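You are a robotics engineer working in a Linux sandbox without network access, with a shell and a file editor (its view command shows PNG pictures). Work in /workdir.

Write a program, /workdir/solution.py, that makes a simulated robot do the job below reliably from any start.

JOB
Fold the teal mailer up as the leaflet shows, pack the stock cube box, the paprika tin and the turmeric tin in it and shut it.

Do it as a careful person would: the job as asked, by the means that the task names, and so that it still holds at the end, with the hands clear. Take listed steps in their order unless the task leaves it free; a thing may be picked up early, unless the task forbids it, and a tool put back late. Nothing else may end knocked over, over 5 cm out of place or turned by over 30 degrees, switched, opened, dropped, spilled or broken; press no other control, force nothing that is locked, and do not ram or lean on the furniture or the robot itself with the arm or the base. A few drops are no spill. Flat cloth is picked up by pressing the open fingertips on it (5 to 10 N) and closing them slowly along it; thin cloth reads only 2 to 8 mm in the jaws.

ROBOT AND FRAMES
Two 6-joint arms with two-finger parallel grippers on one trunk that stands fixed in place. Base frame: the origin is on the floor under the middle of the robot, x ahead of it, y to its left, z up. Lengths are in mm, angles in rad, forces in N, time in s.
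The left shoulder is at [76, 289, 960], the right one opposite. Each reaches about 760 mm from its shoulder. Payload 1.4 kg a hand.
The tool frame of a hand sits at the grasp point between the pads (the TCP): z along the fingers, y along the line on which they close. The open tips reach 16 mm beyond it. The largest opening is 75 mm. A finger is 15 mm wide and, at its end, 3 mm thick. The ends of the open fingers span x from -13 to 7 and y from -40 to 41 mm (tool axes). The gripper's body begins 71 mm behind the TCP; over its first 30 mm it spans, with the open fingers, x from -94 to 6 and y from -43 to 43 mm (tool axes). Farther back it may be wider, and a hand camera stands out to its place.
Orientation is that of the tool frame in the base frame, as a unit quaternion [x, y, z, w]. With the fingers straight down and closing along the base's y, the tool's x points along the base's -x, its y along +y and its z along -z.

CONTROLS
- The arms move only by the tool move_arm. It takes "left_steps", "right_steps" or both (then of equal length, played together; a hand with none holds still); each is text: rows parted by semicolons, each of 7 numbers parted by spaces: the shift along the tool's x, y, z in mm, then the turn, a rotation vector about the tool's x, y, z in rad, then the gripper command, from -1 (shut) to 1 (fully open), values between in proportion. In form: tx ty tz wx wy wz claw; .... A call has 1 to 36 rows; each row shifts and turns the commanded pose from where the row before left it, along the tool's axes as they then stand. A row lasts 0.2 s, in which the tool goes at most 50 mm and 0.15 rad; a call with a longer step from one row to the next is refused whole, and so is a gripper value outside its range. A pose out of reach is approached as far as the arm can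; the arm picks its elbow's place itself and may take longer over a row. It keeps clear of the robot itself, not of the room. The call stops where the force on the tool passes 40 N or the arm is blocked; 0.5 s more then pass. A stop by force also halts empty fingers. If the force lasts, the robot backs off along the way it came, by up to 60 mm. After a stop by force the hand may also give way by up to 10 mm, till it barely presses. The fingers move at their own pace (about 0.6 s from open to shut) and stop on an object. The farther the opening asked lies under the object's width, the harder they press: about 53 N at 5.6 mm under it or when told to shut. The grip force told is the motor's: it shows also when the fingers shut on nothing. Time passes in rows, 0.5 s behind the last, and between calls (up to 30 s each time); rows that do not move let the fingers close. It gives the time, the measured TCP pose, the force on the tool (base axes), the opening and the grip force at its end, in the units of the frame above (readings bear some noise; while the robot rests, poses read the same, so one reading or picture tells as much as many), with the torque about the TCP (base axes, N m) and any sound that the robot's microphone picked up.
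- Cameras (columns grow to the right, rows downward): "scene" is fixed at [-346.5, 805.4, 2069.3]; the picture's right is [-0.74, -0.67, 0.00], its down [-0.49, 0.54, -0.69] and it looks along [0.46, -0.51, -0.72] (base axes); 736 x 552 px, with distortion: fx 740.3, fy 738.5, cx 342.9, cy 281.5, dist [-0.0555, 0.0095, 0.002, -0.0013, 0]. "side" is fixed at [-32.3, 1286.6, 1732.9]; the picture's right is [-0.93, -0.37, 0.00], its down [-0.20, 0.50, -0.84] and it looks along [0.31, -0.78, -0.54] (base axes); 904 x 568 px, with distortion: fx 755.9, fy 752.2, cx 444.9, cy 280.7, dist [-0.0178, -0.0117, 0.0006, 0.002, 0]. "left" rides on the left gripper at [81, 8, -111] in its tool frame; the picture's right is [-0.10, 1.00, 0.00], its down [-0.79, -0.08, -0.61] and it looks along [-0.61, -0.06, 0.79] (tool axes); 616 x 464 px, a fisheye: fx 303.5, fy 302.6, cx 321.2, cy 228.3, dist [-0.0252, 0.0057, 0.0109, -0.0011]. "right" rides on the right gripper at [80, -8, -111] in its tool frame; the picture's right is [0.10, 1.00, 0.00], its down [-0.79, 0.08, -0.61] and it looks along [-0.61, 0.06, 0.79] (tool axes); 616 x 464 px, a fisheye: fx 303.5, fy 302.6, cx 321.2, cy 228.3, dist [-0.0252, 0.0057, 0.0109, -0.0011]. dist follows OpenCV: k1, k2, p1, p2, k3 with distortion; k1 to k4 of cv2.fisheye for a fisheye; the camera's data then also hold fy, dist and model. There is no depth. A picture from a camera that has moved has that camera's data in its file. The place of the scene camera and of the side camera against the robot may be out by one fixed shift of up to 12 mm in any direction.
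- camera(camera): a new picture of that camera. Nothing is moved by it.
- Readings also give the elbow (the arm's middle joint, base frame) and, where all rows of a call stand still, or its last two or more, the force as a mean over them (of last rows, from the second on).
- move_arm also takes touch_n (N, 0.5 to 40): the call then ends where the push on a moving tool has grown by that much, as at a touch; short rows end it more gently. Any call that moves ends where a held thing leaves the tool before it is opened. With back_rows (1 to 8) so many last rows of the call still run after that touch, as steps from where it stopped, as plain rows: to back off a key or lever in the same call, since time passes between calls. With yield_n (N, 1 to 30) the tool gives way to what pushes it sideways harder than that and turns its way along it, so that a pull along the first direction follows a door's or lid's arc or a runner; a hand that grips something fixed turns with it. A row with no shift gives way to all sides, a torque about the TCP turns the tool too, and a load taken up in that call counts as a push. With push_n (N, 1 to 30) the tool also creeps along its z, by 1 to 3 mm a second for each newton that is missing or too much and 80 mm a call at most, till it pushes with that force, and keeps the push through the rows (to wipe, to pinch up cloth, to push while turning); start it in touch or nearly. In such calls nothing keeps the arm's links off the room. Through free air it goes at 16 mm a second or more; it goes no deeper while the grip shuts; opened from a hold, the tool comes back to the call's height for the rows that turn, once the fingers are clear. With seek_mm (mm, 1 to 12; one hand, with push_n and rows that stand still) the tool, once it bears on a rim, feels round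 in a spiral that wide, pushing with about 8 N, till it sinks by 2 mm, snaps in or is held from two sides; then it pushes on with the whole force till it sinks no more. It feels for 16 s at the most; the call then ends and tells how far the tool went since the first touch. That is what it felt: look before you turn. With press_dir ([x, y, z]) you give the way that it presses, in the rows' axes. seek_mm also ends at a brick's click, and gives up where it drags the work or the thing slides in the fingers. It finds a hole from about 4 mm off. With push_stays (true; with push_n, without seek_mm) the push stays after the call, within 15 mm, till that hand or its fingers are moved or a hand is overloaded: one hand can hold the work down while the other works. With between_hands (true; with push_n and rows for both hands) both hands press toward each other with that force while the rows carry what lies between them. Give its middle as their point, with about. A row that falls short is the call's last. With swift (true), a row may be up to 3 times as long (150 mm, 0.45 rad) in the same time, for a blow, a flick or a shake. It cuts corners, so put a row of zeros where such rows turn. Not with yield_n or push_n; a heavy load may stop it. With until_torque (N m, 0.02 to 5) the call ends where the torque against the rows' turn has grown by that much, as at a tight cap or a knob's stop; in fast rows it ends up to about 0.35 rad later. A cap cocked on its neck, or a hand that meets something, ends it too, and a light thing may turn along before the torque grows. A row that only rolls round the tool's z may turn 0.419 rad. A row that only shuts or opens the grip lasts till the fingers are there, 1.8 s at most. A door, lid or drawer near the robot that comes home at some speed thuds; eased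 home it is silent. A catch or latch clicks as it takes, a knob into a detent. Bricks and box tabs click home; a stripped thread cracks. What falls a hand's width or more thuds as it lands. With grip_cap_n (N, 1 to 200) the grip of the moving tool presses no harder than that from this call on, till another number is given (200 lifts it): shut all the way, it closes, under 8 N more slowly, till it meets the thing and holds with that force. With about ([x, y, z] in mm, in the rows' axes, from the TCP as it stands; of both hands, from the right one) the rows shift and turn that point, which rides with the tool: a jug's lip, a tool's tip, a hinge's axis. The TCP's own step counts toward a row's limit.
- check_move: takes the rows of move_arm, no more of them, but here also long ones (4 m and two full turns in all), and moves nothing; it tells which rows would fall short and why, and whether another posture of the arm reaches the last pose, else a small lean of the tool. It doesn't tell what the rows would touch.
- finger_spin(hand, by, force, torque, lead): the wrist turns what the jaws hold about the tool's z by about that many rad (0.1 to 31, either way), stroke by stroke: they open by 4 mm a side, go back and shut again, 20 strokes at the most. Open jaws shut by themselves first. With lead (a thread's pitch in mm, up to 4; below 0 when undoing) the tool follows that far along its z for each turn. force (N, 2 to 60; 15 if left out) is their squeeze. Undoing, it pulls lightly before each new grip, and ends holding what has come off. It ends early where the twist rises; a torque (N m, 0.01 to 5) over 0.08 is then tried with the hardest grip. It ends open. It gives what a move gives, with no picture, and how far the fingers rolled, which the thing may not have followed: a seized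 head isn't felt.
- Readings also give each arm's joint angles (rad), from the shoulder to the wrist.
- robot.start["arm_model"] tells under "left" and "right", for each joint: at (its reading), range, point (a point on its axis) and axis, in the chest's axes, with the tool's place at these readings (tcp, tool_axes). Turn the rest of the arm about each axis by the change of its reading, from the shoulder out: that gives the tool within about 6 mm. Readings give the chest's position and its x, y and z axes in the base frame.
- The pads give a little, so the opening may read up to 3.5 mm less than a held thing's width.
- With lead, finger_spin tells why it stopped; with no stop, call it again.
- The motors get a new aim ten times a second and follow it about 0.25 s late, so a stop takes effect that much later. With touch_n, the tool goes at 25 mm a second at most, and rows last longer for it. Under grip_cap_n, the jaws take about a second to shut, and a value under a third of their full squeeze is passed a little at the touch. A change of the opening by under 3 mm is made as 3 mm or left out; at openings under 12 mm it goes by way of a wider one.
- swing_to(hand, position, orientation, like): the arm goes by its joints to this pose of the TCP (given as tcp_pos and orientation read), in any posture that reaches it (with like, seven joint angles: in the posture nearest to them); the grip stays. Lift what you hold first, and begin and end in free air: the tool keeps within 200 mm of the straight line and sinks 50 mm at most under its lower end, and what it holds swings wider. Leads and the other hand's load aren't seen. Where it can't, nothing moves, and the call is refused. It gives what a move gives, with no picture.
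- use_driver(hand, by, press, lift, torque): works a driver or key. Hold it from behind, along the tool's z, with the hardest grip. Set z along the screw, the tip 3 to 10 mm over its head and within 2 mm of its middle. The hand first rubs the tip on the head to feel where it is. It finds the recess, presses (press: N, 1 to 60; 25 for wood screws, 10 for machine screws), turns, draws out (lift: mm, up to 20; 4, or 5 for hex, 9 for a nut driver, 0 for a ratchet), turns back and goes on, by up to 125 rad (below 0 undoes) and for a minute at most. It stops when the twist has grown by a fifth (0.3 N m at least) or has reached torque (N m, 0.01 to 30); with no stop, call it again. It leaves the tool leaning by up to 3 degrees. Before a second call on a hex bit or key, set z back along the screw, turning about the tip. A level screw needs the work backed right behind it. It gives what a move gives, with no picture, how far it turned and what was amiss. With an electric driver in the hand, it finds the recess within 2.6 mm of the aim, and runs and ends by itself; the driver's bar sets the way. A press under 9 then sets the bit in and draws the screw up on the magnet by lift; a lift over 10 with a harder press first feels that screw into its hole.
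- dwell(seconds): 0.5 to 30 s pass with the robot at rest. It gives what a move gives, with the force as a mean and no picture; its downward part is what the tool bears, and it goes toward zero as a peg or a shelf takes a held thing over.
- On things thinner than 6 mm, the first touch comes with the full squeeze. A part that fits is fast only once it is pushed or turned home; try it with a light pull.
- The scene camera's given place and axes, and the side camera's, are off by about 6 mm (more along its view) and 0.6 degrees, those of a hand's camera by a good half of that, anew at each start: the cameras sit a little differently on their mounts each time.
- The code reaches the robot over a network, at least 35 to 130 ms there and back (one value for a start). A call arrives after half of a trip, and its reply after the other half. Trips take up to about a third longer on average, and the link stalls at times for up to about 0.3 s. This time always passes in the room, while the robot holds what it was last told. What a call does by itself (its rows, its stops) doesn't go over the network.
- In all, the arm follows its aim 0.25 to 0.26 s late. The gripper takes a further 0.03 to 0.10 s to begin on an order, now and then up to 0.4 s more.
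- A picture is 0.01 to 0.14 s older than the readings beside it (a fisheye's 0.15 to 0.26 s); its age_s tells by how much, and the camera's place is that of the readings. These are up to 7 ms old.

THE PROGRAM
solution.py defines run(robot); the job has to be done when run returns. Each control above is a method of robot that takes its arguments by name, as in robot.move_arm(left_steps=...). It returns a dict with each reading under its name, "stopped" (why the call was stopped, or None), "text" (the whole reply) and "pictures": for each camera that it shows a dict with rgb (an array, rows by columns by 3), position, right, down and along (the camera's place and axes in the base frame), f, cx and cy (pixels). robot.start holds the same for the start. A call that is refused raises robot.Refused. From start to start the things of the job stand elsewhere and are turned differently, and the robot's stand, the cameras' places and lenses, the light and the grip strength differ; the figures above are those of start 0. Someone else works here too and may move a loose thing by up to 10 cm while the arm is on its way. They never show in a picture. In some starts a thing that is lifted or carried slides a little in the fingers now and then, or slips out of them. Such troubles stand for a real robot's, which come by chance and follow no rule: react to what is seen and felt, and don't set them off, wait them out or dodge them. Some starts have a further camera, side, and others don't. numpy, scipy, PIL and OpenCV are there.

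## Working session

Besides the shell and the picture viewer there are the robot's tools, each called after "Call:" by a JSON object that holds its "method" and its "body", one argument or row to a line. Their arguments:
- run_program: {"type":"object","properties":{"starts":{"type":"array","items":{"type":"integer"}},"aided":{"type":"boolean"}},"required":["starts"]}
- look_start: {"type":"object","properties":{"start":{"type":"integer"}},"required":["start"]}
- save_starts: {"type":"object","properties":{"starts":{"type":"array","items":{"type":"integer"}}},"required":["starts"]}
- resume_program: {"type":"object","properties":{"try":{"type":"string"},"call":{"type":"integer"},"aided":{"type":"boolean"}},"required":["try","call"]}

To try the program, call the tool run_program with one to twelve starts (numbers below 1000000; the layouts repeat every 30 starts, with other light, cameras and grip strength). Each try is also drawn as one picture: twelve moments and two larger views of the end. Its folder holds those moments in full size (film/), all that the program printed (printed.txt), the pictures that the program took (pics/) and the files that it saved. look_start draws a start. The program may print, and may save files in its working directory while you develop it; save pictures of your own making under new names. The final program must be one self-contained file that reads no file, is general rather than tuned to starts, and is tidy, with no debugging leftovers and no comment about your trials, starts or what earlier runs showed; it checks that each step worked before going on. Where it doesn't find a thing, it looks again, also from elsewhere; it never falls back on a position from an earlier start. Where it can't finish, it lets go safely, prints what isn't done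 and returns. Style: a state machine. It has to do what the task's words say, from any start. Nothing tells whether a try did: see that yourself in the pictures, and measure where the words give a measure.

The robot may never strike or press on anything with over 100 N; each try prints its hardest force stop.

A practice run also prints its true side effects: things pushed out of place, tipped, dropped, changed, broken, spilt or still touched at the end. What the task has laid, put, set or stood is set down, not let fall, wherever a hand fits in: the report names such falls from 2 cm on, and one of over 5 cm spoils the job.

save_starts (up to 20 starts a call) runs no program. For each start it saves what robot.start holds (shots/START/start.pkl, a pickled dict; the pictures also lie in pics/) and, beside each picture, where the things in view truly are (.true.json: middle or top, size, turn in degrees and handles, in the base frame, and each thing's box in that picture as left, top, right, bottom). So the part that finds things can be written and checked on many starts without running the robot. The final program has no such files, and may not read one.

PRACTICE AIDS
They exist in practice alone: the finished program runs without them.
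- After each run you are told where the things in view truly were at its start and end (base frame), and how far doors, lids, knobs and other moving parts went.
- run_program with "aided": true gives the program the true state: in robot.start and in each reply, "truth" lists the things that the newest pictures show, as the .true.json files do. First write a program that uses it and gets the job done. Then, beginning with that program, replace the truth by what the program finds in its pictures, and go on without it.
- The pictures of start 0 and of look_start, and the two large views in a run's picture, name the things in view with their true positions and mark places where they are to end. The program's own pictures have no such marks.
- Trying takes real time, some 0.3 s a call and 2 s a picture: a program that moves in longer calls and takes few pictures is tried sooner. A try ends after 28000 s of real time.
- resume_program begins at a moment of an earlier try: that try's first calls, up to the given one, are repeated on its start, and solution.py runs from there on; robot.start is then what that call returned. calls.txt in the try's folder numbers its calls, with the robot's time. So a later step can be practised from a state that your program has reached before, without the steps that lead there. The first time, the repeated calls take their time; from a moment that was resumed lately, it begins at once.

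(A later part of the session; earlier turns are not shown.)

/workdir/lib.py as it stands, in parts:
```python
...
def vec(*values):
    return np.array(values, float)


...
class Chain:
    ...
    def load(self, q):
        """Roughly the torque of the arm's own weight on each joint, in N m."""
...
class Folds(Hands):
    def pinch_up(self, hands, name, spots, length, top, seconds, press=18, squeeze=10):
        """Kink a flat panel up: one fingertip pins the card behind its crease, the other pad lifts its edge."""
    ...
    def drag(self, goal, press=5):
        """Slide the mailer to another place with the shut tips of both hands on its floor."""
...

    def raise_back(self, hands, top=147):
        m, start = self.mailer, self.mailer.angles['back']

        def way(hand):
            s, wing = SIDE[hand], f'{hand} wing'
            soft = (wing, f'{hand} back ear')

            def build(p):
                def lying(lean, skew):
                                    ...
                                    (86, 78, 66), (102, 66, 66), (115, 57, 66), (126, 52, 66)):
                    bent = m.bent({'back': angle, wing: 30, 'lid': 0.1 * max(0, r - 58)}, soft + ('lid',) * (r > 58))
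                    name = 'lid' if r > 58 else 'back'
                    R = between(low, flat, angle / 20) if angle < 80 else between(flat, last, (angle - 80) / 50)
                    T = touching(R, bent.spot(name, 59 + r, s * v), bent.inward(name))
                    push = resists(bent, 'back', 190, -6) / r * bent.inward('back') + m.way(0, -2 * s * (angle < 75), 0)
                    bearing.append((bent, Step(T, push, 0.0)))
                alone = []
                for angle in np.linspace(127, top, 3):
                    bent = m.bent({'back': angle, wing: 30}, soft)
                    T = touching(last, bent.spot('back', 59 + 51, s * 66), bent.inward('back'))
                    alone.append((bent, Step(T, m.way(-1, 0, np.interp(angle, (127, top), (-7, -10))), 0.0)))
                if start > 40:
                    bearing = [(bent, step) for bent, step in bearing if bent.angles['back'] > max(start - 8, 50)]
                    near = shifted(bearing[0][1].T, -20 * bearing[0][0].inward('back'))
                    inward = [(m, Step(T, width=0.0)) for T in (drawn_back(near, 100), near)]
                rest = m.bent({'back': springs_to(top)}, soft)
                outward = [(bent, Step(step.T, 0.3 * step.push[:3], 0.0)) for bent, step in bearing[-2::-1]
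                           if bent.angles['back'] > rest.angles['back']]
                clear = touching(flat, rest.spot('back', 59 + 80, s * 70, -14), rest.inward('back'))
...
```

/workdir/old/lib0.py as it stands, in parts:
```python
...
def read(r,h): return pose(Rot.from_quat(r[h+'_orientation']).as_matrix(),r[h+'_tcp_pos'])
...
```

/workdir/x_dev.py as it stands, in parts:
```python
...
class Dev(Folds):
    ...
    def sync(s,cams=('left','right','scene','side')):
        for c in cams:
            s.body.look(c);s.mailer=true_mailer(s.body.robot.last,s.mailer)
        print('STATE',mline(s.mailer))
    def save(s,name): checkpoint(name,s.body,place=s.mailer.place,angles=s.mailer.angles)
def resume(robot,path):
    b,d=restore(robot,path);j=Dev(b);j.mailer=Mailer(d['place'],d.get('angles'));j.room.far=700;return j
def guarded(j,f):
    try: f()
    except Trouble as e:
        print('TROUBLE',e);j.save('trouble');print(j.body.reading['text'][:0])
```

```bash
cd /workdir; cat src/a_geom.py src/c_arm.py
```

```text
from itertools import product

import numpy as np
import cv2
from scipy.ndimage import map_coordinates
from scipy.optimize import least_squares
from scipy.spatial import ConvexHull
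from scipy.spatial.transform import Rotation


# ---------------------------------------------------------------- geometry

def vec(*values):
    return np.array(values, float)


def unit(v):
    return np.asarray(v, float) / np.linalg.norm(v)


def turn(rotvec):
    return cv2.Rodrigues(np.asarray(rotvec, float))[0]


def rotvec(R):
    return Rotation.from_matrix(R).as_rotvec()


def rx(degrees):
    return turn([np.radians(degrees), 0, 0])


def ry(degrees):
    return turn([0, np.radians(degrees), 0])


def rz(degrees):
    return turn([0, 0, np.radians(degrees)])


def pose(R=None, p=(0, 0, 0)):
    T = np.eye(4)
    if R is not None:
        T[:3, :3] = R
    T[:3, 3] = p
    return T


def nudge(x):
    """The pose made of a shift x[:3] and a rotation vector x[3:6]."""
    return pose(turn(x[3:6]), x[:3])


def inverse(T):
    return pose(T[:3, :3].T, -T[:3, :3].T @ T[:3, 3])


def carry(T, points):
    return np.asarray(points, float) @ T[:3, :3].T + T[:3, 3]


def blend(A, B, t):
    w = rotvec(A[:3, :3].T @ B[:3, :3])
    return pose(A[:3, :3] @ turn(w * t), A[:3, 3] * (1 - t) + B[:3, 3] * t)


def apart(A, B):
    """Distance in mm and angle in rad between two poses."""
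    cosine = (np.trace(A[:3, :3].T @ B[:3, :3]) - 1) / 2
    return np.linalg.norm(A[:3, 3] - B[:3, 3]), np.arccos(np.clip(cosine, -1, 1))


def sind(degrees):
    return np.sin(np.radians(degrees))


def cosd(degrees):
    return np.cos(np.radians(degrees))


# ---------------------------------------------------------------- kinematics

SIDE = {'left': 1, 'right': -1}
OTHER = {'left': 'right', 'right': 'left'}
DOWN = np.diag([-1.0, 1.0, -1.0])
TIP = vec(0, 0, 16)
LIMITS = np.array([[-2.583, 3.019], [-1.536, 2.059], [0.42, 3.054],
                   [-1.536, 1.536], [0.035, 3.107], [-2.059, 2.059]])


class Chain:
    """One arm as built: joint axes with all joints at zero, and both ways of solving it."""

    def __init__(self, side):
        y = 300.0 * side
        self.side = side
        self.shoulder = vec(60, y, 960)
        self.points = np.array([[60, y, 919], [80, y, 960], [80, y, 1224],
                                [20, y, 1469], [20, y, 1543], [20, y, 1543]])
        self.axes = np.array([[0, 0, -side], [0, 1, 0], [0, 1, 0],
                              [0, 1, 0], [-side, 0, 0], [0, 1, 0]], float)
        self.tool = pose(np.array([[1, 0, 0], [0, 0, -side], [0, side, 0]]),
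                         [64, y - 166.3 * side, 1543])

    def links(self, q):
        """How each link has moved from where it is with all joints at zero."""
        T, moved = np.eye(4), []
        for p, a, angle in zip(self.points, self.axes, q):
            R = turn(a * angle)
            T = T @ pose(R, p - R @ p)
            moved.append(T)
        return np.array(moved)

    def forward(self, q):
        """The tool's pose, and a point on each joint's axis with its direction."""
        moved = self.links(q)
        R = moved[:, :3, :3]
        return (moved[5] @ self.tool, (R @ self.points[..., None])[..., 0] + moved[:, :3, 3],
                (R @ self.axes[..., None])[..., 0])

    def solve(self, T):
        """Joint angles for a tool pose; beyond reach the elbow comes out past its limit."""
        x, z, upper, lower = T[:3, 0], T[:3, 2], 264.0, 252.24
        wrist = T[:3, 3] - 44 * x - 166.3 * z - self.shoulder
        heading = np.arctan2(wrist[1], wrist[0])
        out = vec(np.cos(heading), np.sin(heading), 0)
        lean = np.arccos(np.clip(-self.side * (z[1] * out[0] - z[0] * out[1]), -1, 1))
        pitch = np.arctan2(z @ out, z[2]) % (2 * np.pi)
        r, h = wrist @ out - 20 - 74 * np.sin(pitch), wrist[2] - 74 * np.cos(pitch)
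        cosine = (r * r + h * h - upper ** 2 - lower ** 2) / (2 * upper * lower)
        bend = np.arccos(max(cosine, -1)) if cosine <= 1 else 1 - cosine
        lift = np.arctan2(r, h) - np.arctan2(lower * np.sin(bend), upper + lower * np.cos(bend))
        elbow = bend + np.arctan2(60, 245)
        level = out * np.cos(pitch) - vec(0, 0, np.sin(pitch))
        roll = -self.side * np.arctan2(-T[:3, 1] @ level, level @ x)
        return vec(-self.side * heading, lift, elbow, pitch - lift - elbow, lean, roll)

    def load(self, q):
        """Roughly the torque of the arm's own weight on each joint, in N m."""
        T, points, axes = self.forward(q)
        masses = ((1, (points[1] + points[2]) / 2, 1.2), (2, (points[2] + points[3]) / 2, 0.9),
                  (3, points[4], 0.8), (5, carry(T, (-34, 0, -96)), 0.75))
        torque = np.zeros(6)
        for last, at, kg in masses:
            arm = at - points[:last + 1]
            a = axes[:last + 1]
            torque[:last + 1] += 0.00981 * kg * (a[:, 1] * arm[:, 0] - a[:, 0] * arm[:, 1])
        return torque


def leeway(q):
    """How far the nearest joint is from its limit, in rad."""
    return min((q - LIMITS[:, 0]).min(), (LIMITS[:, 1] - q).min())


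# ---------------------------------------------------------------- arms

FRICTION = np.radians([0.22, 0.72, 0.42, 0.30, 0.38, 0.32])
STIFFNESS = vec(80, 80, 80, 40, 15, 15)
FLEX = np.radians([0.04, 0.04, 0.04, 0.3, 0.6, 0.6])
ERROR_SIZE = np.r_[np.radians([1.0, 1.5, 1.5, 3, 3, 5]), [4, 4, 4], np.radians([0.5, 0.5, 0.5]),
                   np.radians([0.01, 0.1, 0.2, 0.4, 0.4, 0.1]), np.radians([0.08] * 6)]


class Trouble(Exception):
    """A step did not work out."""


class Arm:
    """One arm with its calibration. Poses are true poses; joint angles are the motors' readings."""

    def __init__(self, hand, reading):
        self.hand = hand
        self.chain = Chain(SIDE[hand])
        self.errors = np.zeros(len(ERROR_SIZE))
        self.mount = MOUNTS[hand]
        self.note(reading)
        self.rebase()
        self.claw = float(np.clip(self.width / 37.5 - 1, -1, 1))

    def note(self, reading):
        self.read = pose(Rotation.from_quat(reading[self.hand + '_orientation']).as_matrix(),
                         reading[self.hand + '_tcp_pos'])
        self.q = np.delete(reading[self.hand + '_joint angles'], 2)
        self.width = reading[self.hand + '_gripper_width']
        self.force = vec(*reading[self.hand + '_ft_force'])

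    def rebase(self):
        """Take the place where the arm stands for its command."""
        self.sent, self.aim = self.read, self.q.copy()
        self.lead, self.push, self.torque = np.zeros(6), np.zeros(4), np.zeros(6)

    def strain(self):
        """On which side of its play each joint lies, from -1 to 1."""
        return np.clip((self.chain.solve(self.sent) - self.q - self.torque / STIFFNESS) / (0.5 * FRICTION), -1, 1)

    def stand(self, errors):
        return pose(p=self.chain.shoulder) @ nudge(errors[6:12]) @ pose(p=-self.chain.shoulder)

    def true_pose(self, q, strain, errors=None, load=None):
        e = self.errors if errors is None else errors
        load = self.chain.load(q) if load is None else load
        return self.stand(e) @ self.chain.forward(q + e[:6] + e[12:18] * load + e[18:] * strain)[0]

    def joints_for(self, T, sag=True):
        e = self.errors
        q = self.chain.solve(inverse(self.stand(e)) @ T) - e[:6]
        return q - e[12:18] * self.chain.load(q) if sag else q

    def torques(self, q, push):
        T, points, axes = self.chain.forward(q)
        return np.cross(axes, carry(T, TIP + (0, push[3], 0)) - points) @ push[:3] / 1000

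    @property
    def now(self):
        return self.true_pose(self.q - FLEX * self.torque, self.strain())

    @property
    def meant(self):
        return self.true_pose(self.aim, np.zeros(6))

    def order(self, q, push):
        """The pose to command so that the joints come to q while the fingertips push with a force."""
        self.lead = np.clip(self.lead + (q - self.aim) / np.radians(0.12), -1, 1)
        self.aim, self.push = q, push
        self.torque = self.torques(q, push)
        return self.chain.forward(q + (FRICTION - self.errors[18:]) * self.lead + self.torque * (1 / STIFFNESS + FLEX))[0]


class Step:
    """A waypoint: a tool pose, the force that the fingertips exert there, and the opening in mm."""

    def __init__(self, T, push=(0, 0, 0), width=None, offset=0.0, speed=None):
        self.T, self.push, self.width, self.speed = T, vec(*push, offset), width, speed

    def changed(self, shift=0.0, force=0.0):
        return Step(pose(self.T[:3, :3], self.T[:3, 3] + shift), self.push[:3] + force, self.width, self.push[3], self.speed)

    def towards(self, other, t):
        push = self.push + t * (other.push - self.push)
        return Step(blend(self.T, other.T, t), push[:3], self.width + t * (other.width - self.width), push[3], other.speed)

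    def tip(self, T=None):
        return carry(self.T if T is None else T, TIP + (0, self.push[3], 0))


class Body:
    """Both arms, moved along paths of true poses."""

    def __init__(self, robot):
        self.robot = robot
        self.reading = robot.start
        self.arms = {hand: Arm(hand, robot.start) for hand in SIDE}
        self.sounds = []

    def __getitem__(self, hand):
        return self.arms[hand]

    def hear(self, reading):
        self.reading = reading
        for arm in self.arms.values():
            arm.note(reading)
        self.sounds += [line for line in reading['text'].split('\n') if 'sound' in line or 'heard' in line]

    def play(self, rows, **options):
        """Play rows of (joints, push, claw) for each hand; False if the robot stopped the move."""
        orders = {}
        for hand, path in rows.items():
            orders[hand] = [(self[hand].order(q, push), claw) for q, push, claw in path]
        fine = {hand: [] for hand in rows}
        last = {hand: self[hand].sent for hand in rows}
        for i in range(len(next(iter(orders.values())))):
            gaps = [apart(last[hand], orders[hand][i][0]) for hand in rows]
            parts = int(max(max(mm / 48, rad / 0.145) for mm, rad in gaps)) + 1
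            for hand in rows:
                T, claw = orders[hand][i]
                fine[hand] += [(blend(last[hand], T, (k + 1) / parts), claw) for k in range(parts)]
                last[hand] = T
        for first in range(0, len(next(iter(fine.values()))), 36):
            steps = {}
            for hand, path in fine.items():
                arm, text = self[hand], []
                for T, claw in path[first:first + 36]:
                    D = inverse(arm.sent) @ T
                    text.append(' '.join(f'{v:.5f}' for v in (*D[:3, 3], *rotvec(D[:3, :3]), claw)))
                    arm.sent, arm.claw = T, claw
                steps[hand + '_steps'] = ';'.join(text)
            self.hear(self.robot.move_arm(**steps, **options))
            short = [line for line in self.reading['text'].split('\n') if 'out of reach' in line]
            if self.reading['stopped'] or short:
                for hand in rows:
                    self[hand].rebase()
                if short:
                    raise Trouble(short[0])
                return False
        return True

    def move(self, paths, speed=90, spin=0.6, by_joints=False, **options):
        """Take hands through lists of waypoints, in step with each other."""
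        paths = {hand: [s if isinstance(s, Step) else Step(s) for s in (p if isinstance(p, list) else [p])]
                 for hand, p in paths.items()}
        rows = {hand: [] for hand in paths}
        last = {hand: (self[hand].meant, self[hand].aim, self[hand].push, self[hand].claw) for hand in paths}
        for i in range(max(map(len, paths.values()))):
            goals = {hand: path[min(i, len(path) - 1)] for hand, path in paths.items()}
            count = 1
            for hand, goal in goals.items():
                mm, rad = apart(last[hand][0], goal.T)
                newton = np.linalg.norm((goal.push - last[hand][2])[:3])
                pace = goal.speed or speed
                count = max(count, int(np.ceil(max((mm + newton) / pace, rad / spin, newton / 15) / 0.2)))
            for hand, goal in goals.items():
                T, q, push, claw = last[hand]
                end = self[hand].joints_for(goal.T)
                shut = claw if goal.width is None else float(np.clip(goal.width / 37.5 - 1, -1, 1))
                for t in np.arange(1, count + 1) / count:
                    joints = q + (end - q) * t if by_joints else self[hand].joints_for(blend(T, goal.T, t))
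                    if leeway(joints) < min(0.0, leeway(q)):
                        raise Trouble(f'the {hand} hand cannot reach {np.round(goal.T[:3, 3])}')
                    rows[hand].append((joints, push + (goal.push - push) * t, claw + (shut - claw) * t))
                last[hand] = (goal.T, end, goal.push, shut)
        return self.play(rows, **options)

    def look(self, camera):
        view = View(self.robot.camera(camera=camera)['pictures'][camera])
        view.name = camera
        if camera in SIDE:
            arm = self[camera]
            view.q, view.strain, view.width = arm.q.copy(), arm.strain(), arm.width
            view.pose = arm.now @ arm.mount
        return view
```

```bash
cd /workdir; cat src/f_room.py src/z_dev.py x_dev.py e.py off.py x_f.py pr.sh mk.sh
```

```text
# ---------------------------------------------------------------- keeping clear

def block(xs, ys, zs):
    return [(x, y, z) for x in xs for y in ys for z in zs]


def faces(corners):
    return np.unique(ConvexHull(corners).equations.round(4), axis=0)


FINGERTIP = np.array(block((-5, 6), (0, 3), (16,)), float)
FINGER = np.vstack([FINGERTIP, block((-33, 6), (0, 10), (-21,)), block((-75, 6), (0, 26), (-62, -71))])
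PALM = np.array(block((-94, 6), (0, 43), (-56, -101)), float)
CAMERA = np.array(block((74, 102), (0, 20), (-95, -138)) + block((0,), (0, 8), (-117, -130)), float)
SOLIDS = [faces(FINGER), faces(PALM * (1, 2, 1) - (0, 43, 0)), faces(np.vstack([CAMERA, CAMERA * (1, -1, 1)]))]
FINGER_BALLS = np.array([(4, 1, 18, 5), (5, 10, -21, 5), (-33, 10, -17, 5), (-4, 27, -62, 5),
                         (-62, 17, -47, 6), (-93, 18, -58, 5)], float)
HAND_BALLS = np.array([(x, s * y, z, r) for s in (-1, 1) for x, y, z, r in
                       ((1, 38, -80, 4), (-93, 32, -79, 7), (-40, 42, -89, 6), (-22, 12, -86, 26), (-66, 12, -86, 26))]
                      + [(90, 0, -126, 18), (86, 0, -102, 9), (48, 0, -123, 9), (17, 0, -124, 8),
                         (-45, 0, -122, 32), (-45, 0, -157, 32)], float)
WRIST_BALLS = np.array([(17, 7, 1538, 41), (-46, 1, 1541, 36), (13, 0, 1482, 47)], float)
FOREARM_BALLS = np.array([(15, -6, 1467, 44), (31, -3, 1422, 28), (28, 0, 1390, 30), (28, 0, 1360, 31),
                          (33, -10, 1310, 34), (38, -30, 1266, 40)], float)
UPPER_BALLS = np.array([(80, 0, 960, 48), (78, 0, 1011, 48), (80, 4, 1075, 48), (86, 4, 1132, 47), (75, 28, 1237, 88)], float)
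RADII = np.concatenate([b[:, 3] for b in (UPPER_BALLS, FINGER_BALLS, FINGER_BALLS, HAND_BALLS, WRIST_BALLS, FOREARM_BALLS)])
TRUNK_FRONT, TRUNK_HIGH = 161.0, 867.0
CLEARANCE = vec(2, 8, 14, 14, 14, 14, 14, 8)


def balls(chain, q, width):
    """Centres of the balls that stand for an arm and its hand."""
    moved, s = chain.links(q), chain.side
    finger = FINGER_BALLS[:, :3] + (0, width / 2, 0)
    return np.vstack([carry(moved[1], (UPPER_BALLS[:, :3] + (0, 300, 0)) * (1, s, 1)),
                      carry(moved[5] @ chain.tool, np.vstack([finger, finger * (1, -1, 1), HAND_BALLS[:, :3]])),
                      carry(moved[3], (WRIST_BALLS[:, :3] + (0, 300, 0)) * (1, s, 1)),
                      carry(moved[2], (FOREARM_BALLS[:, :3] + (0, 300, 0)) * (1, s, 1))])


def gap_between(a, b):
    return (np.sqrt(((a[:, None] - b[None]) ** 2).sum(2)) - RADII[:, None] - RADII[None]).min()


def gap_to_points(T, width, points, ease):
    """The hand's distance from points; near the fingertips, which are meant to touch, it counts as more."""
    P = (points - T[:3, 3]) @ T[:3, :3]
    P = P[(np.abs(P[:, 1]) < 85) & (np.abs(P[:, 0]) < 125) & (P[:, 2] < 40) & (P[:, 2] > -165)]
    if not len(P):
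        return 25.0
    Q = np.c_[P[:, 0], np.abs(P[:, 1]) - width / 2, P[:, 2]]
    gaps = [(X @ F[:, :3].T + F[:, 3]).max(1) for X, F in zip((Q, P, P), SOLIDS)]
    gaps[0] += np.maximum(0, ease * (1 - np.linalg.norm(Q - TIP, axis=1) / 32))
    return min(g.min() for g in gaps)


def gap_to_trunk(centres):
    x, z = centres[:, 0] - TRUNK_FRONT, centres[:, 2] - TRUNK_HIGH
    return (np.hypot(np.maximum(x, 0), np.maximum(z, 0)) + np.minimum(np.maximum(x, z), 0) - RADII).min() - 4


def gap_to_table(T, width):
    corners = np.vstack([FINGER[4:] + (0, width / 2, 0), PALM, CAMERA])
    return (corners[:, [0, 2]] @ T[2, [0, 2]] - np.abs(corners[:, 1] * T[2, 1])).min() + T[2, 3] - TABLE


class Room:
    """What the arms have to keep clear of."""

    def __init__(self, body):
        self.body = body
        self.far = 900.0
        self.things = np.zeros((0, 3))

    def gaps(self, hand, T, width, mailer, ease=20.0, q=None):
        """Margins in mm (joint limits, trunk, leaflet, table, mailer, goods), and the arm's balls."""
        arm = self.body[hand]
        q = arm.chain.solve(T) - arm.errors[:6] if q is None else q
        centres = balls(arm.chain, q, width)
        x, z = centres[:, 0], centres[:, 2]
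        cloud = mailer.cloud()
        tall = cloud[::3][cloud[::3, 2] > TABLE + 45]
        card = gap_to_points(T, width, cloud, ease) - 1.5
        if len(tall):
            card = min(card, (np.sqrt(((centres[-11:, None] - tall) ** 2).sum(2)).min(1) - RADII[-11:]).min())
        return vec(120 * leeway(q), gap_to_trunk(centres), (self.far + 0.4 * (z - TABLE) - x - RADII).min() + 5,
                   gap_to_table(T, width), card, gap_to_points(T, width, self.things, 4.0)), centres

    def ordered(self, hand, step):
        """The arm's balls at the pose that is commanded for a step, which is what the robot's own guard goes by."""
        arm = self.body[hand]
        q = arm.joints_for(step.T, False)
        return balls(arm.chain, q + arm.torques(q, step.push) * (1 / STIFFNESS + FLEX), step.width)

    def standing(self, hand):
        """The balls of an arm at rest: where it is, and where it is commanded to be."""
        arm = self.body[hand]
        return balls(arm.chain, arm.aim, arm.width), balls(arm.chain, arm.chain.solve(arm.sent), arm.width)

    def margins(self, moments):
        """Margins of moments, each a mailer and the steps that one hand or both are at."""
        out, known = [], {}
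        for mailer, steps in moments:
            centres, orders = {}, {}
            for hand in SIDE:
                if hand in steps:
                    step = steps[hand]
                    gaps, centres[hand] = self.gaps(hand, step.T, step.width, mailer)
                    if id(step) not in known:
                        known[id(step)] = self.ordered(hand, step)
                    orders[hand] = known[id(step)]
                    gaps[1] = min(gaps[1], gap_to_trunk(orders[hand]))
                    out += list(gaps)
                else:
                    if hand not in known:
                        known[hand] = self.standing(hand)
                    centres[hand], orders[hand] = known[hand]
            out.append(min(gap_between(*centres.values()), gap_between(*orders.values())) - 8)
        return np.array(out)

    def best(self, build, free, tries=350):
        """Choose free values, given as (usual, spread), so that the moments built from them keep clear."""
        usual, spread = np.array(list(free.values()), float).T
        rng = np.random.default_rng(0)

        def cost(x):
            margins = self.margins(build(dict(zip(free, usual + spread * x))))
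            tight = np.maximum(0, 14 - margins) / 7
            return (tight ** 2).sum() / 4 + tight.max() ** 3 + 0.25 * (x ** 2).sum() + (x ** 4).sum() / 4, margins.min()
        x, size = np.zeros(len(free)), 0.4
        least, margin = cost(x)
        for done in range(tries):
            if margin > 10 - 8 * done / tries and done > tries / 10:
                break
            trial = x + size * rng.normal(size=len(x)) * (rng.random(len(x)) < 0.5)
            value, gap = cost(trial)
            if value < least:
                x, least, margin, size = trial, value, gap, min(0.7, size * 1.4)
            else:
                size = max(0.06, size * 0.96)
        return dict(zip(free, usual + spread * x)), margin

    def route(self, hand, goal, width, mailer):
        """Poses by which a hand gets to a goal, moving by its joints: trees grow from both ends till they meet."""
        arm, other, rng = self.body[hand], self.standing(OTHER[hand]), np.random.default_rng(0)
        widths, ends = {round(width), round(arm.width)}, (arm.aim, arm.joints_for(goal))

        def placed(q):
            return arm.true_pose(q, np.zeros(6))

        def margin(q):
            found = [self.gaps(hand, placed(q), w, mailer, 0.0, q) for w in widths]
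            return np.min([np.r_[gaps, [gap_between(centres, them) - 6 for them in other]] for gaps, centres in found], 0)
        at_ends = [margin(q) - 2 for q in ends]

        def reach(a, b):
            count = 1 + int(np.abs(b - a).max() / 0.05)
            for k in range(count):
                q = a + (b - a) * (k + 1) / count
                eased = [least + 30 * max(0, np.abs(q - end).max() - 0.5) for end, least in zip(ends, at_ends)]
                if any(margin(q) < np.min([CLEARANCE, *eased], 0)):
                    return k / count
            return 1.0
        trees, path = ([[ends[0]]], [[ends[1]]]), list(ends) if reach(*ends) == 1 else None
        for attempt in range(0 if path else 900):
            k = attempt % 2
            branch = trees[k][int(len(trees[k]) * rng.random() ** 0.6)]
            T = placed(branch[-1])
            R = between(T[:3, :3], placed(ends[1 - k])[:3, :3], rng.uniform(-0.5, 0.6))
            q = arm.joints_for(pose(R, T[:3, 3] + rng.normal(size=3) * 70 + (0, 40 * SIDE[hand], 40)))
            q = branch[-1] + reach(branch[-1], q) * (q - branch[-1])
            if np.abs(q - branch[-1]).max() > 0.08:
                trees[k].append(branch + [q])
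                near = min(trees[1 - k], key=lambda way: np.linalg.norm(way[-1] - q))
                if reach(q, near[-1]) == 1:
                    path = (branch + [q] + near[::-1])[::1 - 2 * k]
                    break
        if path is None:
            raise Trouble(f'no clear way for the {hand} hand')
        vias, i = [], 0
        while i < len(path) - 1:
            i = next(n for n in range(len(path) - 1, i, -1) if n == i + 1 or reach(path[i], path[n]) == 1)
            vias.append(placed(path[i]))
        return vias[:-1] + [goal]


# ---- development aids
import pickle, os, sys
np.set_printoptions(precision=1, suppress=True, linewidth=200)
SHORT={'front wall':'F','back wall':'B','left front ear':'eLF','right front ear':'eRF','left back ear':'eLB','right back ear':'eRB','left outer wall':'oL','right outer wall':'oR','left wall top':'tL','right wall top':'tR','left inner wall':'iL','right inner wall':'iR','lid':'lid','left lid wing':'wL','right lid wing':'wR','tuck flap':'flap'}
def truth(r):
    return {t['name'].replace('teal mailer ',''):t for t in r.get('truth') or []}
LAST={}
def tline(r):
    T=truth(r);m=T.get('teal mailer');s=''
    if m: s=f"M({m['centre'][0]:.0f},{m['centre'][1]:.0f},{m['centre'][2]:.0f},{m['yaw']+90:.0f},t{m['tilt']})"
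    return s+' '+' '.join(f"{k}={T[n]['now']:.1f}" for n,k in SHORT.items() if n in T and abs(T[n]['now'])>=1.5)
class Counted:
    def __init__(s,robot,n=0): s._r=robot;s.n=n;s.start=robot.start;s.Refused=robot.Refused;s.last=robot.start
    def __getattr__(s,k):
        f=getattr(s._r,k)
        def g(**a):
            s.n+=1;s.last=f(**a)
            if 'out of reach' in s.last['text']: print('SHORT',[l for l in s.last['text'].split(chr(10)) if 'out of reach' in l])
            LAST.update({n:t['now'] for n,t in truth(s.last).items() if 'now' in t});return s.last
        return g
def checkpoint(name,body,**more):
    r=body.robot;body.robot=None;rd=body.reading;body.reading=None
    pickle.dump(dict(n=r.n,arms={h:{k:v for k,v in a.__dict__.items() if k!='chain'} for h,a in body.arms.items()},**more),open(f'ck_{name}.pkl','wb'));body.robot=r;body.reading=rd
    print(f'CHECKPOINT {name} call {r.n}')
def restore(robot,path):
    d=pickle.load(open('/workdir/runs/'+path,'rb'));robot=Counted(robot,d['n'])
    if 'left_tcp_pos' not in robot.start: robot.start=robot.dwell(seconds=0.5)
    body=Body(robot)
    for h in SIDE: body[h].__dict__.update(d['arms'][h])
    for h in SIDE: body[h].push=np.r_[body[h].push,0][:4]
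    return body,d
TN={'front':'front wall','back':'back wall','lid':'lid','flap':'tuck flap'}
for h_ in SIDE: TN.update({f'{h_} front ear':f'{h_} front ear',f'{h_} back ear':f'{h_} back ear',f'{h_} outer':f'{h_} outer wall',f'{h_} top':f'{h_} wall top',f'{h_} inner':f'{h_} inner wall',f'{h_} wing':f'{h_} lid wing'})
def true_mailer(r,m):
    T=truth(r);A=dict(m.angles)
    for n,t in TN.items():
        if t in T: A[n]=T[t]['now']
        elif t in LAST: A[n]=LAST[t]
    if 'teal mailer' not in T: return Mailer(m.place,A)
    c=T['teal mailer'];pl=vec(*c['centre'][:2],(c['yaw']+180)%180-90);z=Mailer((0,0,0),A);P=[(0,0)];Q=[c['centre'][:2]]
    for n,t in TN.items():
        if t in T and n not in('lid','flap') and 'wing' not in n and all(TN[q] in T for q in TN if q in (PANELS[n][0],)):
            o=PANELS[n][1][:3,3].copy()
            if 'ear' in n: o[0]=np.sign(o[0])*89
            P.append(carry(z.fold(n),o)[:2]);Q.append(T[t]['pivot'][:2])
    P,Q=np.array(P),np.array(Q)
    x=least_squares(lambda x:np.r_[(P@rz(x[2])[:2,:2].T+x[:2]-Q).ravel(),x[2]-pl[2]],pl,loss='soft_l1').x
    return Mailer(x,A)
def mline(m): return f'({m.place[0]:.1f},{m.place[1]:.1f},{m.place[2]:.1f}) '+' '.join(f"{SHORT[TN[n]]}={a:.0f}" for n,a in m.angles.items() if abs(a)>.5)
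def draw(moments,out,body=None):
    from PIL import Image,ImageDraw
    views=[np.array([[0,-1,0],[-1,0,0],[0,0,1.]]),np.array([[0,-1,0],[0,0,-1],[-1,0,0.]]),np.array([[-1,0,0],[0,0,-1],[0,1,0.]])]
    S=.62;W,H=400,290;im=Image.new('RGB',(W*3,H*len(moments)),'white');d=ImageDraw.Draw(im)
    for i,(m,steps) in enumerate(moments):
        for j,V in enumerate(views):
            c=m.frame[:3,3]+(0,0,130 if j else 0);f=lambda P:((np.asarray(P)-c)@V.T)*S+(W*j+W/2,H*i+H/2+(30 if j else 0),0);polys=[]
            for n,(_,_,o) in PANELS.items(): polys.append((f(carry(m.fold(n),np.c_[o,o[:,0]*0+1.5])),(90,200,190)))
            for h,s in steps.items():
                col=(255,150,150) if h=='left' else (150,150,255);F=FINGER+(0,s.width/2,0)
                for X in(F,F*(1,-1,1),np.vstack([PALM,PALM*(1,-1,1)]),np.vstack([CAMERA,CAMERA*(1,-1,1)])):
                    P=f(carry(s.T,X));polys.append((P[ConvexHull(P[:,:2],qhull_options='QJ').vertices],col))
                ch=Chain(SIDE[h]);B=f(balls(ch,ch.solve(s.T),s.width))
                for p,r in zip(B[-11:],RADII[-11:]*S): d.ellipse([p[0]-r,p[1]-r,p[0]+r,p[1]+r],outline=col)
            for P,col in sorted(polys,key=lambda t:t[0][:,2].mean()): d.polygon([tuple(p[:2]) for p in P],fill=col,outline='black')
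    im.save(out)
def explain(room,moments):
    N='joint trunk easel table card goods'.split()
    for i,(m,steps) in enumerate(moments):
        g=room.margins([(m,steps)]);names=[f'{h[0]}:{n}' for h in SIDE if h in steps for n in N]+['arms']
        s=' '.join(f'{n}={v:.0f}' for n,v in zip(names,g) if v<8)
        if s: print('  ',i,s)
import re
class Dev(Folds):
    slow=False
    def note(s,tag):
        if s.body.robot is None: return print('  ',tag)
        t=tline(s.body.robot.last).split();old=getattr(s,'old',{});new={}
        for w in t:
            k=w.split('=')[0] if '=' in w else 'M';new[k]=w if k=='M' else f"{k}={float(w.split('=')[1]):.0f}"
        s.old={**old,**new};line=' '.join([tag,*[v for k,v in new.items() if old.get(k)!=v],(s.body.reading['stopped'] or '')[:60],*s.body.sounds])
        print(' ',re.sub(r' +',' ',re.sub(r'(\d)\.( |\])',r'\1\2',line)).replace('[ ','[').replace('-0 ','0 ').replace(',741,',',').replace(',t0)',')'));s.body.sounds.clear()
    def play(s,hand,steps,speed):
        if not s.slow: s.go({hand:steps},speed=speed);return s.note('moved')
        for k,st in enumerate(steps):
            s.go({hand:[st]},speed=speed);a=s.body[hand];I=inverse(s.mailer.frame)
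            s.note(f"{k} tip{carry(I,st.tip(a.now))} off{I[:3,:3]@(st.tip(a.now)-st.tip())} w{a.width:.0f} F{I[:3,:3]@a.force}")
    def sync(s,cams=('left','right','scene','side')):
        for c in cams:
            s.body.look(c);s.mailer=true_mailer(s.body.robot.last,s.mailer)
        print('STATE',mline(s.mailer))
    def save(s,name): checkpoint(name,s.body,place=s.mailer.place,angles=s.mailer.angles)
def resume(robot,path):
    b,d=restore(robot,path);j=Dev(b);j.mailer=Mailer(d['place'],d.get('angles'));j.room.far=700;return j
def guarded(j,f):
    try: f()
    except Trouble as e:
        print('TROUBLE',e);j.save('trouble');print(j.body.reading['text'][:0])
def run(robot):
    j=resume(robot,'058_start11/ck_upright.pkl');n=j.note
    def note(t):
        if t=='held':
            n(t);j.save('held');a=j.body['right'];T=a.now;I=inverse(j.mailer.frame)
            def go(dz,w,f,tag,speed=15,dv=0):
                j.go({'right':Step(shifted(T,j.mailer.way(0,dv,dz)),(0,0,-f),w)},speed=speed);n(f"{tag} tip{carry(I@a.now,TIP)} w{a.width:.0f} F{I[:3,:3]@a.force}")
            for k in range(2):
                go(0,20,0,'open',dv=5);go(30,20,0,'up',dv=5);go(30,13,3,'close',dv=2)
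                for dz in (24,18,12,6,0): go(dz,13,10,'down',dv=2)
                go(0,6,5,'squeeze')
            raise Trouble('x')
    j.note=note
    guarded(j,lambda:j.roll_side('right'))
exec(open('lib.py').read());exec(open('src/z_dev.py').read());exec(open('x_dev.py').read())
import time
st=pickle.load(open('shots/11/start.pkl','rb'))
class R_: start=st
def offline(place,angles={},far=None):
    b=Body(R_);b.robot=None;j=Dev(b);j.mailer=Mailer(place).bent(angles);j.room.far=far or place[0]+300
    for h in SIDE: b[h].aim=b[h].chain.solve(pose(DOWN,(270,450*SIDE[h],950)));b[h].width=0
    return j
def show(j,idx=None,out='/tmp/plan.png'):
    p,margin,M=j.plan;print({k:round(v) for k,v in p.items()},round(margin,1));explain(j.room,M)
    if idx: draw([M[i] for i in idx],out)
def show(j,idx=None,out='/tmp/plan.png'):
    M=j.moments;explain(j.room,M)
    if idx: draw([M[i] for i in idx],out)
def deep(j,op,seeds=3,tries=900):
    """search harder for each option of an op"""
    got=[];j.fold=lambda options,*a,**k:got.extend(options);op();del j.fold
    for hand,build,free in got:
        res=[]
        for seed in range(seeds):
            rng=np.random.default_rng(seed);f={k:(a+(rng.normal()*b*.8 if seed else 0),b*1.5) for k,(a,b) in free.items()}
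            o=j.room.best;j.room.best=lambda b,f,o=o:o(b,f,tries);n=j.note;j.note=lambda t:res.append(t);j.plan([(hand,build,f)]);del j.room.best,j.note
            print(res[-1],flush=True)
class Fake:
    last={};n=0
    def dwell(s,seconds): return None
def fake(j):
    b=j.body;b.robot=Fake();b.hear=lambda r:None;b.reading={'stopped':None};j.quiet=True;b.rows=0
    for h in SIDE: a=b[h];a.q=a.aim.copy();a.sent=a.chain.forward(a.q)[0]
    def play(rows,**o):
        worst=99
        for i in range(len(next(iter(rows.values())))):
            for h,path in rows.items():
                q,push,claw=path[i];a=b[h];a.sent=a.order(q,push);a.q=q+FLEX*a.torque;a.claw=claw;a.width=(claw+1)*37.5
            B=[j.room.standing(h)[1] for h in SIDE];worst=min(worst,gap_between(*B),*[gap_to_trunk(x)+4 for x in B]);b.rows+=1
        if worst<4: print('   GUARD',round(worst),list(rows))
        return True
    b.play=play;n=j.note;j.note=lambda t:print('  ',t) if t[:4] in('plan','pinc') else None
    return j
def ridge_plan(j,side,W):
    m=j.mailer;s=SIDE[side];h=OTHER[side]
    def build(p):
        R=attitude(m,p['heading'],p['back'],p['left']);pt=carry(m.frame,(p['u'],s*93,63))
        T=touching(R,pt,-UP);T[:3,3]+=(pt-carry(T,TIP))*LEVEL*0
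        c=np.vstack([FINGERTIP,FINGERTIP*(1,-1,1)]);c=carry(T,c);w=np.exp(-(c[:,2]-c[:,2].min())/1.0);T[:3,3]+=(pt-w@c/w.sum())*LEVEL
        return [(m,{h:Step(shifted(drawn_back(T,25),12*UP),width=0.),side:W}),(m,{h:Step(T,-20*UP,0.),side:W})]
    best=[]
    for u,back in((-35,-35),(35,0),(-35,-10)):
      for hd in (-90,0,90):
        p,g=j.room.best(build,{'heading':(hd,40),'back':(back,20),'left':(-s*45,15),'u':(u,8)},200);best.append((g,p));print({k:round(v) for k,v in p.items()},round(g,1))
    g,p=max(best,key=lambda t:t[0]);j.moments=build(p);return [st[h] for _,st in j.moments]
#!/bin/bash
d=$(ls -d runs/${1:-*}* | tail -1); cut -c1-${W:-175} $d/printed.txt
#!/bin/bash
# mk.sh exp.py : experiment program = library + aids + experiment
cat src/[a-y]_*.py src/z_dev.py "$@" > solution.py
```

```bash
cd /workdir; python3 -c "
import pickle,numpy as np
for p in ['035_start11/ck_wing','049_start11/ck_back','051_start11/ck_moved','054_start11/ck_lift0','055_start11/ck_front','055_start11/ck_ears','058_start11/ck_upright']:
    d=pickle.load(open('runs/'+p+'.pkl','rb'));print(p,d['n'],np.round(d['place']),{k:round(v) for k,v in d['angles'].items() if abs(v)>1})
"; ls runs/049_start11 runs/055_start11; grep -n "def run" -A14 runs/055_start11/*.py | tail -20; W=160 ./pr.sh 049 | head -50
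```

```text
035_start11/ck_wing 52 [376.  96.  -7.] {'left wing': 18}
049_start11/ck_back 109 [366.  95. -11.] {'front': 5, 'back': 85, 'flap': -1, 'left back ear': -6, 'right back ear': -6, 'left wing': 25}
051_start11/ck_moved 131 [438.  82.  -7.] {'front': 5, 'back': 80, 'flap': -1, 'left back ear': -6, 'right back ear': -6, 'left wing': 25}
054_start11/ck_lift0 158 [445.  84. -11.] {'front': 52, 'back': 80, 'flap': -1, 'left back ear': -6, 'right back ear': -6, 'left wing': 25}
055_start11/ck_front 181 [458.  84. -15.] {'front': 83, 'back': 79, 'flap': -1, 'right front ear': -1, 'left back ear': -6, 'right back ear': -5, 'left wing': 25}
055_start11/ck_ears 262 [459.  85. -15.] {'front': 78, 'back': 73, 'flap': -1, 'left front ear': 80, 'right front ear': 79, 'left back ear': 82, 'right back ear': 83, 'left wing': 25}
058_start11/ck_upright 282 [462.  80. -16.] {'front': 84, 'back': 84, 'left front ear': 78, 'right front ear': 79, 'left back ear': 79, 'right back ear': 83, 'right top': -2, 'right inner': 6, 'left wing': 25}
runs/049_start11:
calls.txt
ck_back.pkl
ck_trouble.pkl
film
film.png
pics
printed.txt
solution.py

runs/055_start11:
calls.txt
ck_ears.pkl
ck_front.pkl
film
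film.png
pics
printed.txt
solution.py
1338:def run(robot):
1339-    j=resume(robot,'054_start11/ck_lift0.pkl')
1340-    def f():
1341-        j.press_front();j.sync();j.save('front')
1342-        n=j.note;j.note=lambda t:n(t) if t[:4] in('plan','held') else None
1343-        for side,end in product(('left','right'),('front','back')):
1344-            j.turn_ear(side,end);j.sync(['left','right','side'])
1345-        j.rest('left');j.rest('right');j.sync();j.save('ears')
1346-    guarded(j,f)
STATE (375.5,96.3,-6.7) wL=18
   pinch front left ((-59, 35), -1, 0) 7.0 M(376,96,742,-7,t0)  
   shut w64.5 F[ 0.5 -3.2 17. ] M(372,97,741,-6,t0)  
   lifted w47.0 F[ 1.3 -1.5 14. ] M(370,97,741,-6,t0) F=3.9 
   held w47.0 M(370,97,741,-6,t0) F=3.9 
STATE (369.9,97.3,-6.4) F=4 wL=18
   pinch front left ((-59, 35), -1, 0) 7.0 M(370,97,742,-6,t0) F=3.9 
   shut w64.3 F[ 0.5 -2.7 17.7] M(367,98,741,-6,t0) F=4.0 
   lifted w50.0 F[ 0.5 -0.6 12.5] M(366,98,742,-6,t0) F=4.7 
   held w46.6 M(365,98,741,-6,t0) F=4.7 
STATE (365.1,98.1,-6.2) F=5 wL=18
   plan left 6.2 low lean=53 lean=70 skew=-16 roll=-0 end lean=45 end skew=15 hold u=4 apart=25 hold heading=96 hold back=-44 hold left=-13 M(365,98,742,-6,t0) 
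   moved M(365,98,741,-6,t0) F=4.7 wL=17.9 
   1.0 lag 3 [ 4. -3.  2.] push [ 0. -2.  0.] slid [ 1. -1.] w0/0 M(365,98,741,-7,t0) F=4.7 wL=37.5 
   2.0 lag -2 [0. 2. 1.] push [ 0.5 -3.9  0.2] slid [ 1. -0.] w0/0 M(365,97,741,-8,t0) F=4.7 wL=53.3 
   3.0 lag 4 [2. 1. 5.] push [ 0.2 -1.8  1.9] slid [1. 0.] w0/0 M(366,97,741,-9,t0) F=4.7 B=7.9 lid=2.1 wL=46.7 
   4.0 lag 5 [-0. -2.  5.] push [-0.6 -1.7  3.4] slid [1. 0.] w0/0 M(366,97,741,-9,t0) F=4.7 B=19.6 lid=6.3 wL=39.8 
   4.9 lag 4 [-3. -5.  2.] push [-1.8 -2.   3.8] slid [ 1. -0.] w0/0 M(366,97,741,-9,t0) F=4.8 B=34.9 lid=6.5 wL=39.3 
   5.9 lag 5 [-6. -8. -2.] push [-3.3 -2.8  3. ] slid [ 2. -1.] w0/0 M(366,97,741,-9,t0) F=4.8 B=50.3 lid=6.6 wL=37.6 
   6.9 lag 7 [-7. -6. -6.] push [-4.7 -3.9  1.2] slid [ 2. -2.] w0/0 M(365,94,741,-11,t0) F=4.8 B=66.8 lid=6.4 wL=33.3 
   7.8 lag -2 [ 2.  0. -1.] push [-5.7 -2.5 -1.4] slid [ 2. -2.] w0/0 M(365,94,741,-11,t0) F=4.8 B=87.1 lid=5.4 wL=25.5 
   8.8 lag -9 [8. 7. 5.] push [-5.5 -1.5 -2.7] slid [ 2. -2.] w0/0 M(365,94,741,-11,t0) F=4.8 B=105.8 lid=3.2 wL=25.3 
   9.8 lag -7 [7. 7. 4.] push [-4.4 -0.4 -3. ] slid [ 2. -2.] w0/0 M(365,94,741,-11,t0) F=4.8 B=118.2 wL=25.3 
   10.8 lag -9 [10.  4.  2.] push [-3.6  0.6 -3.6] slid [ 3. -2.] w0/0 M(365,94,741,-11,t0) F=4.8 B=131.8 wL=25.3 
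   11.0 lag -6 [8. 2. 1.] push [-2.4  1.1 -3.4] slid [ 2. -2.] w0/0 M(365,94,741,-11,t0) F=4.8 B=131.9 wL=25.3 
   let go M(365,94,741,-11,t0) F=4.8 B=134.0 lid=-4.4 wL=25.3 
   1.0 lag -2 [ 5.  0. -2.] push [-1.   0.  -8.5] slid [0. 0.] w0/0 M(366,94,741,-11,t0) F=4.8 B=138.4 eLB=-3.3 wL=25.3 
   2.0 lag 5 [ 0.  1. -7.] push [ -0.4   0.  -10.2] slid [0. 0.] w0/0 M(366,94,741,-11,t0) F=4.8 B=140.8 eLB=-7.3 wL=25.3 
   2.0 lag 4 [ 1.  1. -6.] push [ -0.5   0.2 -11. ] slid [0. 0.] w0/0 M(366,94,741,-11,t0) F=4.8 B=141.7 eLB=-10.7 wL=25.3 
   2.0 lag 3 [ 2.  1. -5.] push [ -0.4   0.3 -11.7] slid [0. 0.] w0/0 M(366,94,741,-11,t0) F=4.8 B=142.7 eLB=-13.2 wL=25.3 
   held M(366,94,741,-11,t0) F=4.8 B=144.0 eLB=-17.7 wL=25.3 
   1.0 lag 6 [8. 1. 0.] push [-0.3  0.  -2.6] slid [0. 0.] w0/0 M(366,94,741,-11,t0) F=4.8 B=141.2 eLB=-14.8 wL=25.3 
   1.8 lag 4 [ 7.  1. -2.] push [ 0.7  0.1 -2.3] slid [0. 0.] w0/0 M(366,94,741,-10,t0) F=4.8 B=130.9 eLB=-5.5 wL=25.3 
   2.0 lag 4 [ 7.  1. -2.] push [ 1.4  0.2 -2.5] slid [0. 0.] w0/0 M(366,94,741,-10,t0) F=4.8 B=129.1 eLB=-5.5 wL=25.3 
   2.0 lag 3 [ 6.  1. -3.] push [ 2.   0.3 -2.8] slid [0. 0.] w0/0 M(366,94,741,-10,t0) F=4.8 B=127.9 eLB=-5.5 wL=25.3 
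   back M(366,94,741,-10,t0) F=4.8 B=128.1 eLB=-5.5 wL=25.3 
STATE (365.6,94.6,-10.5) F=5 B=85 flap=-1 eLB=-6 eRB=-6 wL=25
CHECKPOINT back call 109
   plan drag 10.9 left heading=-64 left back=-20 left out=31 left u=6 left v=65 right heading=-69 right back=-18 right out=16 right u=-9 right v=67 M(366,94,741
TROUBLE a hand met something: stopped in row 7 (left hand): the force on the tool passed its limit at 40 N (the readings are from after the stop); the commanded
CHECKPOINT trouble call 113
```

```bash
cd /workdir; python3 - <<'E'
import re
s=open('src/h_folds.py').read()
s=s.replace("def raise_back(self, hands, top=147):","def raise_back(self, hands, top=160):")
s=s.replace("for angle in np.linspace(127, top, 3):","for angle in np.linspace(127, top, 4):")
s=s.replace("np.interp(angle, (127, top), (-7, -10))","np.interp(angle, (127, 140, top), (-7, -11, -16))")
open('src/h_folds.py','w').write(s)
E
cat > e.py <<'E'
def run(robot):
    j=resume(robot,'035_start11/ck_wing.pkl')
    def f():
        j.sync(['side'])
        j.pinch_up(['left'],'front',[(-59,35)],58,22,6);j.sync(['side','left']);j.save('pinched')
        j.raise_back(['left']);j.sync();j.save('back')
        j.drag(vec(440,85,0));j.sync();j.save('moved')
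    guarded(j,f)
E
./mk.sh x_dev.py e.py; cat src/[a-y]_*.py > lib.py
```

```text
(no output)
```

Call:
{"method": "resume_program", "body": {
  "try": "035_start11",
  "call": 52,
  "aided": true
}}

```text
start 11: the program ran to its end; ended at 100 s after 11 calls; force stops 0; side effects: none; picture: runs/060_start11/film.png
truly, at the start (base frame, mm): teal mailer middle [364.0, 84.0, 741.0], turned -96.0 degrees; stock cube box middle [683.0, -249.0, 762.0], turned -71.0 degrees; teal mailer inside top [368.0, 84.0, 743.0], turned -96.0 degrees; paprika tin middle [603.0, -277.0, 762.0], turned -71.0 degrees; turmeric tin middle [523.0, -305.0, 762.0], turned -71.0 degrees; teal mailer front wall middle [277.0, 93.0, 741.0], turned to 0.0 degrees (shut 90.0, open 0.0); teal mailer right front ear middle [265.0, -27.0, 741.0], turned to -0.0 degrees (shut 90.0, open 0.0); teal mailer right outer wall middle [351.0, -43.0, 741.0], turned to -0.0 degrees (shut 90.0, open 0.0); teal mailer right wall top middle [347.0, -75.0, 741.0], turned to 0.0 degrees (shut 90.0, open 0.0); teal mailer right inner wall middle [344.0, -107.0, 741.0], turned to 0.0 degrees (shut 90.0, open 0.0); teal mailer left front ear middle [290.0, 214.0, 741.0], turned to -0.0 degrees (shut 90.0, open 0.0); teal mailer back wall middle [452.0, 75.0, 741.0], turned to -0.0 degrees (shut 90.0, open 0.0); teal mailer right back ear middle [437.0, -45.0, 741.0], turned to 0.0 degrees (shut 90.0, open 0.0); teal mailer left outer wall middle [377.0, 211.0, 741.0], turned to -0.0 degrees (shut 90.0, open 0.0); teal mailer left wall top middle [381.0, 243.0, 741.0], turned to 0.0 degrees (shut 90.0, open 0.0); teal mailer left back ear middle [463.0, 195.0, 741.0], turned to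 0.0 degrees (shut 90.0, open 0.0)
truly, at the end (base frame, mm): teal mailer middle [370.0, 97.0, 742.0], turned -96.0 degrees; stock cube box middle [683.0, -249.0, 762.0], turned -71.0 degrees; teal mailer inside top [374.0, 96.0, 743.0], turned -96.0 degrees; paprika tin middle [603.0, -277.0, 762.0], turned -71.0 degrees; turmeric tin middle [523.0, -305.0, 762.0], turned -71.0 degrees; teal mailer front wall middle [283.0, 107.0, 742.0], turned to 2.0 degrees (shut 90.0, open 0.0); teal mailer left front ear middle [298.0, 227.0, 742.0], turned to 0.0 degrees (shut 90.0, open 0.0); teal mailer left outer wall middle [385.0, 224.0, 742.0], turned to 0.0 degrees (shut 90.0, open 0.0); teal mailer left wall top middle [388.0, 256.0, 742.0], turned to -0.0 degrees (shut 90.0, open 0.0); teal mailer right front ear middle [271.0, -14.0, 742.0], turned to 0.0 degrees (shut 90.0, open 0.0); teal mailer back wall middle [458.0, 87.0, 742.0], turned to 0.0 degrees (shut 90.0, open 0.0); teal mailer left inner wall middle [392.0, 287.0, 742.0], turned to -0.0 degrees (shut 90.0, open 0.0); teal mailer right outer wall middle [356.0, -30.0, 742.0], turned to 0.1 degrees (shut 90.0, open 0.0); teal mailer left back ear middle [470.0, 207.0, 742.0], turned to 0.2 degrees (shut 90.0, open 0.0); teal mailer right wall top middle [352.0, -62.0, 742.0], turned to -0.0 degrees (shut 90.0, open 0.0); teal mailer right back ear middle [443.0, -33.0, 742.0], turned to -0.0 degrees (shut 90.0, open 0.0)
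truly, parts that move: teal mailer front wall turns from 90 (shut) to 0 (open) degrees: 0 at the start, 0 to 2 on the way, 2 at the end; teal mailer right front ear turns from 90 (shut) to 0 (open) degrees: -0 at the start, -0 to -0 on the way, 0 at the end; teal mailer right outer wall turns from 90 (shut) to 0 (open) degrees: -0 at the start, -0 to 0.2 on the way, 0.1 at the end; teal mailer right wall top turns from 90 (shut) to 0 (open) degrees: 0 at the start, 0 to 0 on the way, -0 at the end; teal mailer right inner wall turns from 90 (shut) to 0 (open) degrees: 0 at the start, 0 to 0 on the way, -0 at the end; teal mailer left front ear turns from 90 (shut) to 0 (open) degrees: -0 at the start, -0 to -0 on the way, 0 at the end; teal mailer back wall turns from 90 (shut) to 0 (open) degrees: -0 at the start, -0.1 to -0 on the way, 0 at the end; teal mailer right back ear turns from 90 (shut) to 0 (open) degrees: 0 at the start, 0 to 0 on the way, -0 at the end
STATE (375.5,96.3,-6.7) wL=18
  pinch front left ((-59, 35), -1, 0) 7.0 M(376,96,742,-7) 
  shut w64.3 F[0.9 -2.7 17 ] M(373,97,-6) 
  lifted w49.1 F[3.4 -4 15 ] M(371,97,-6) F=2 
  held w46.0 M(370,97,-6) 
STATE (370.2,97.0,-6.5) F=2 wL=18
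CHECKPOINT pinched call 62
  plan left 7.7 low lean=53 lean=68 skew=-18 roll=-3 end lean=39 end skew=16 hold u=-1 apart=28 hold heading=89 hold back=-47 hold left=-7 M(370,97,742,-6) 
SHORT ['right hand out of reach, approached as far as the arm can: row 11 (row 11: the arm would meet the other arm; short by 14.0 mm and 0.0 rad)']
TROUBLE right hand out of reach, approached as far as the arm can: row 11 (row 11: the arm would meet the other arm; short by 14.0 mm and 0.0 rad)
CHECKPOINT trouble call 63
```

```bash
cd /workdir; cat > e.py <<'E'
def run(robot):
    j=resume(robot,'049_start11/ck_back.pkl')
    def f():
        j.raise_back(['left']);j.sync();j.save('back')
        j.drag(vec(440,85,0));j.sync();j.save('moved')
    guarded(j,f)
E
./mk.sh x_dev.py e.py
```

```text
(no output)
```

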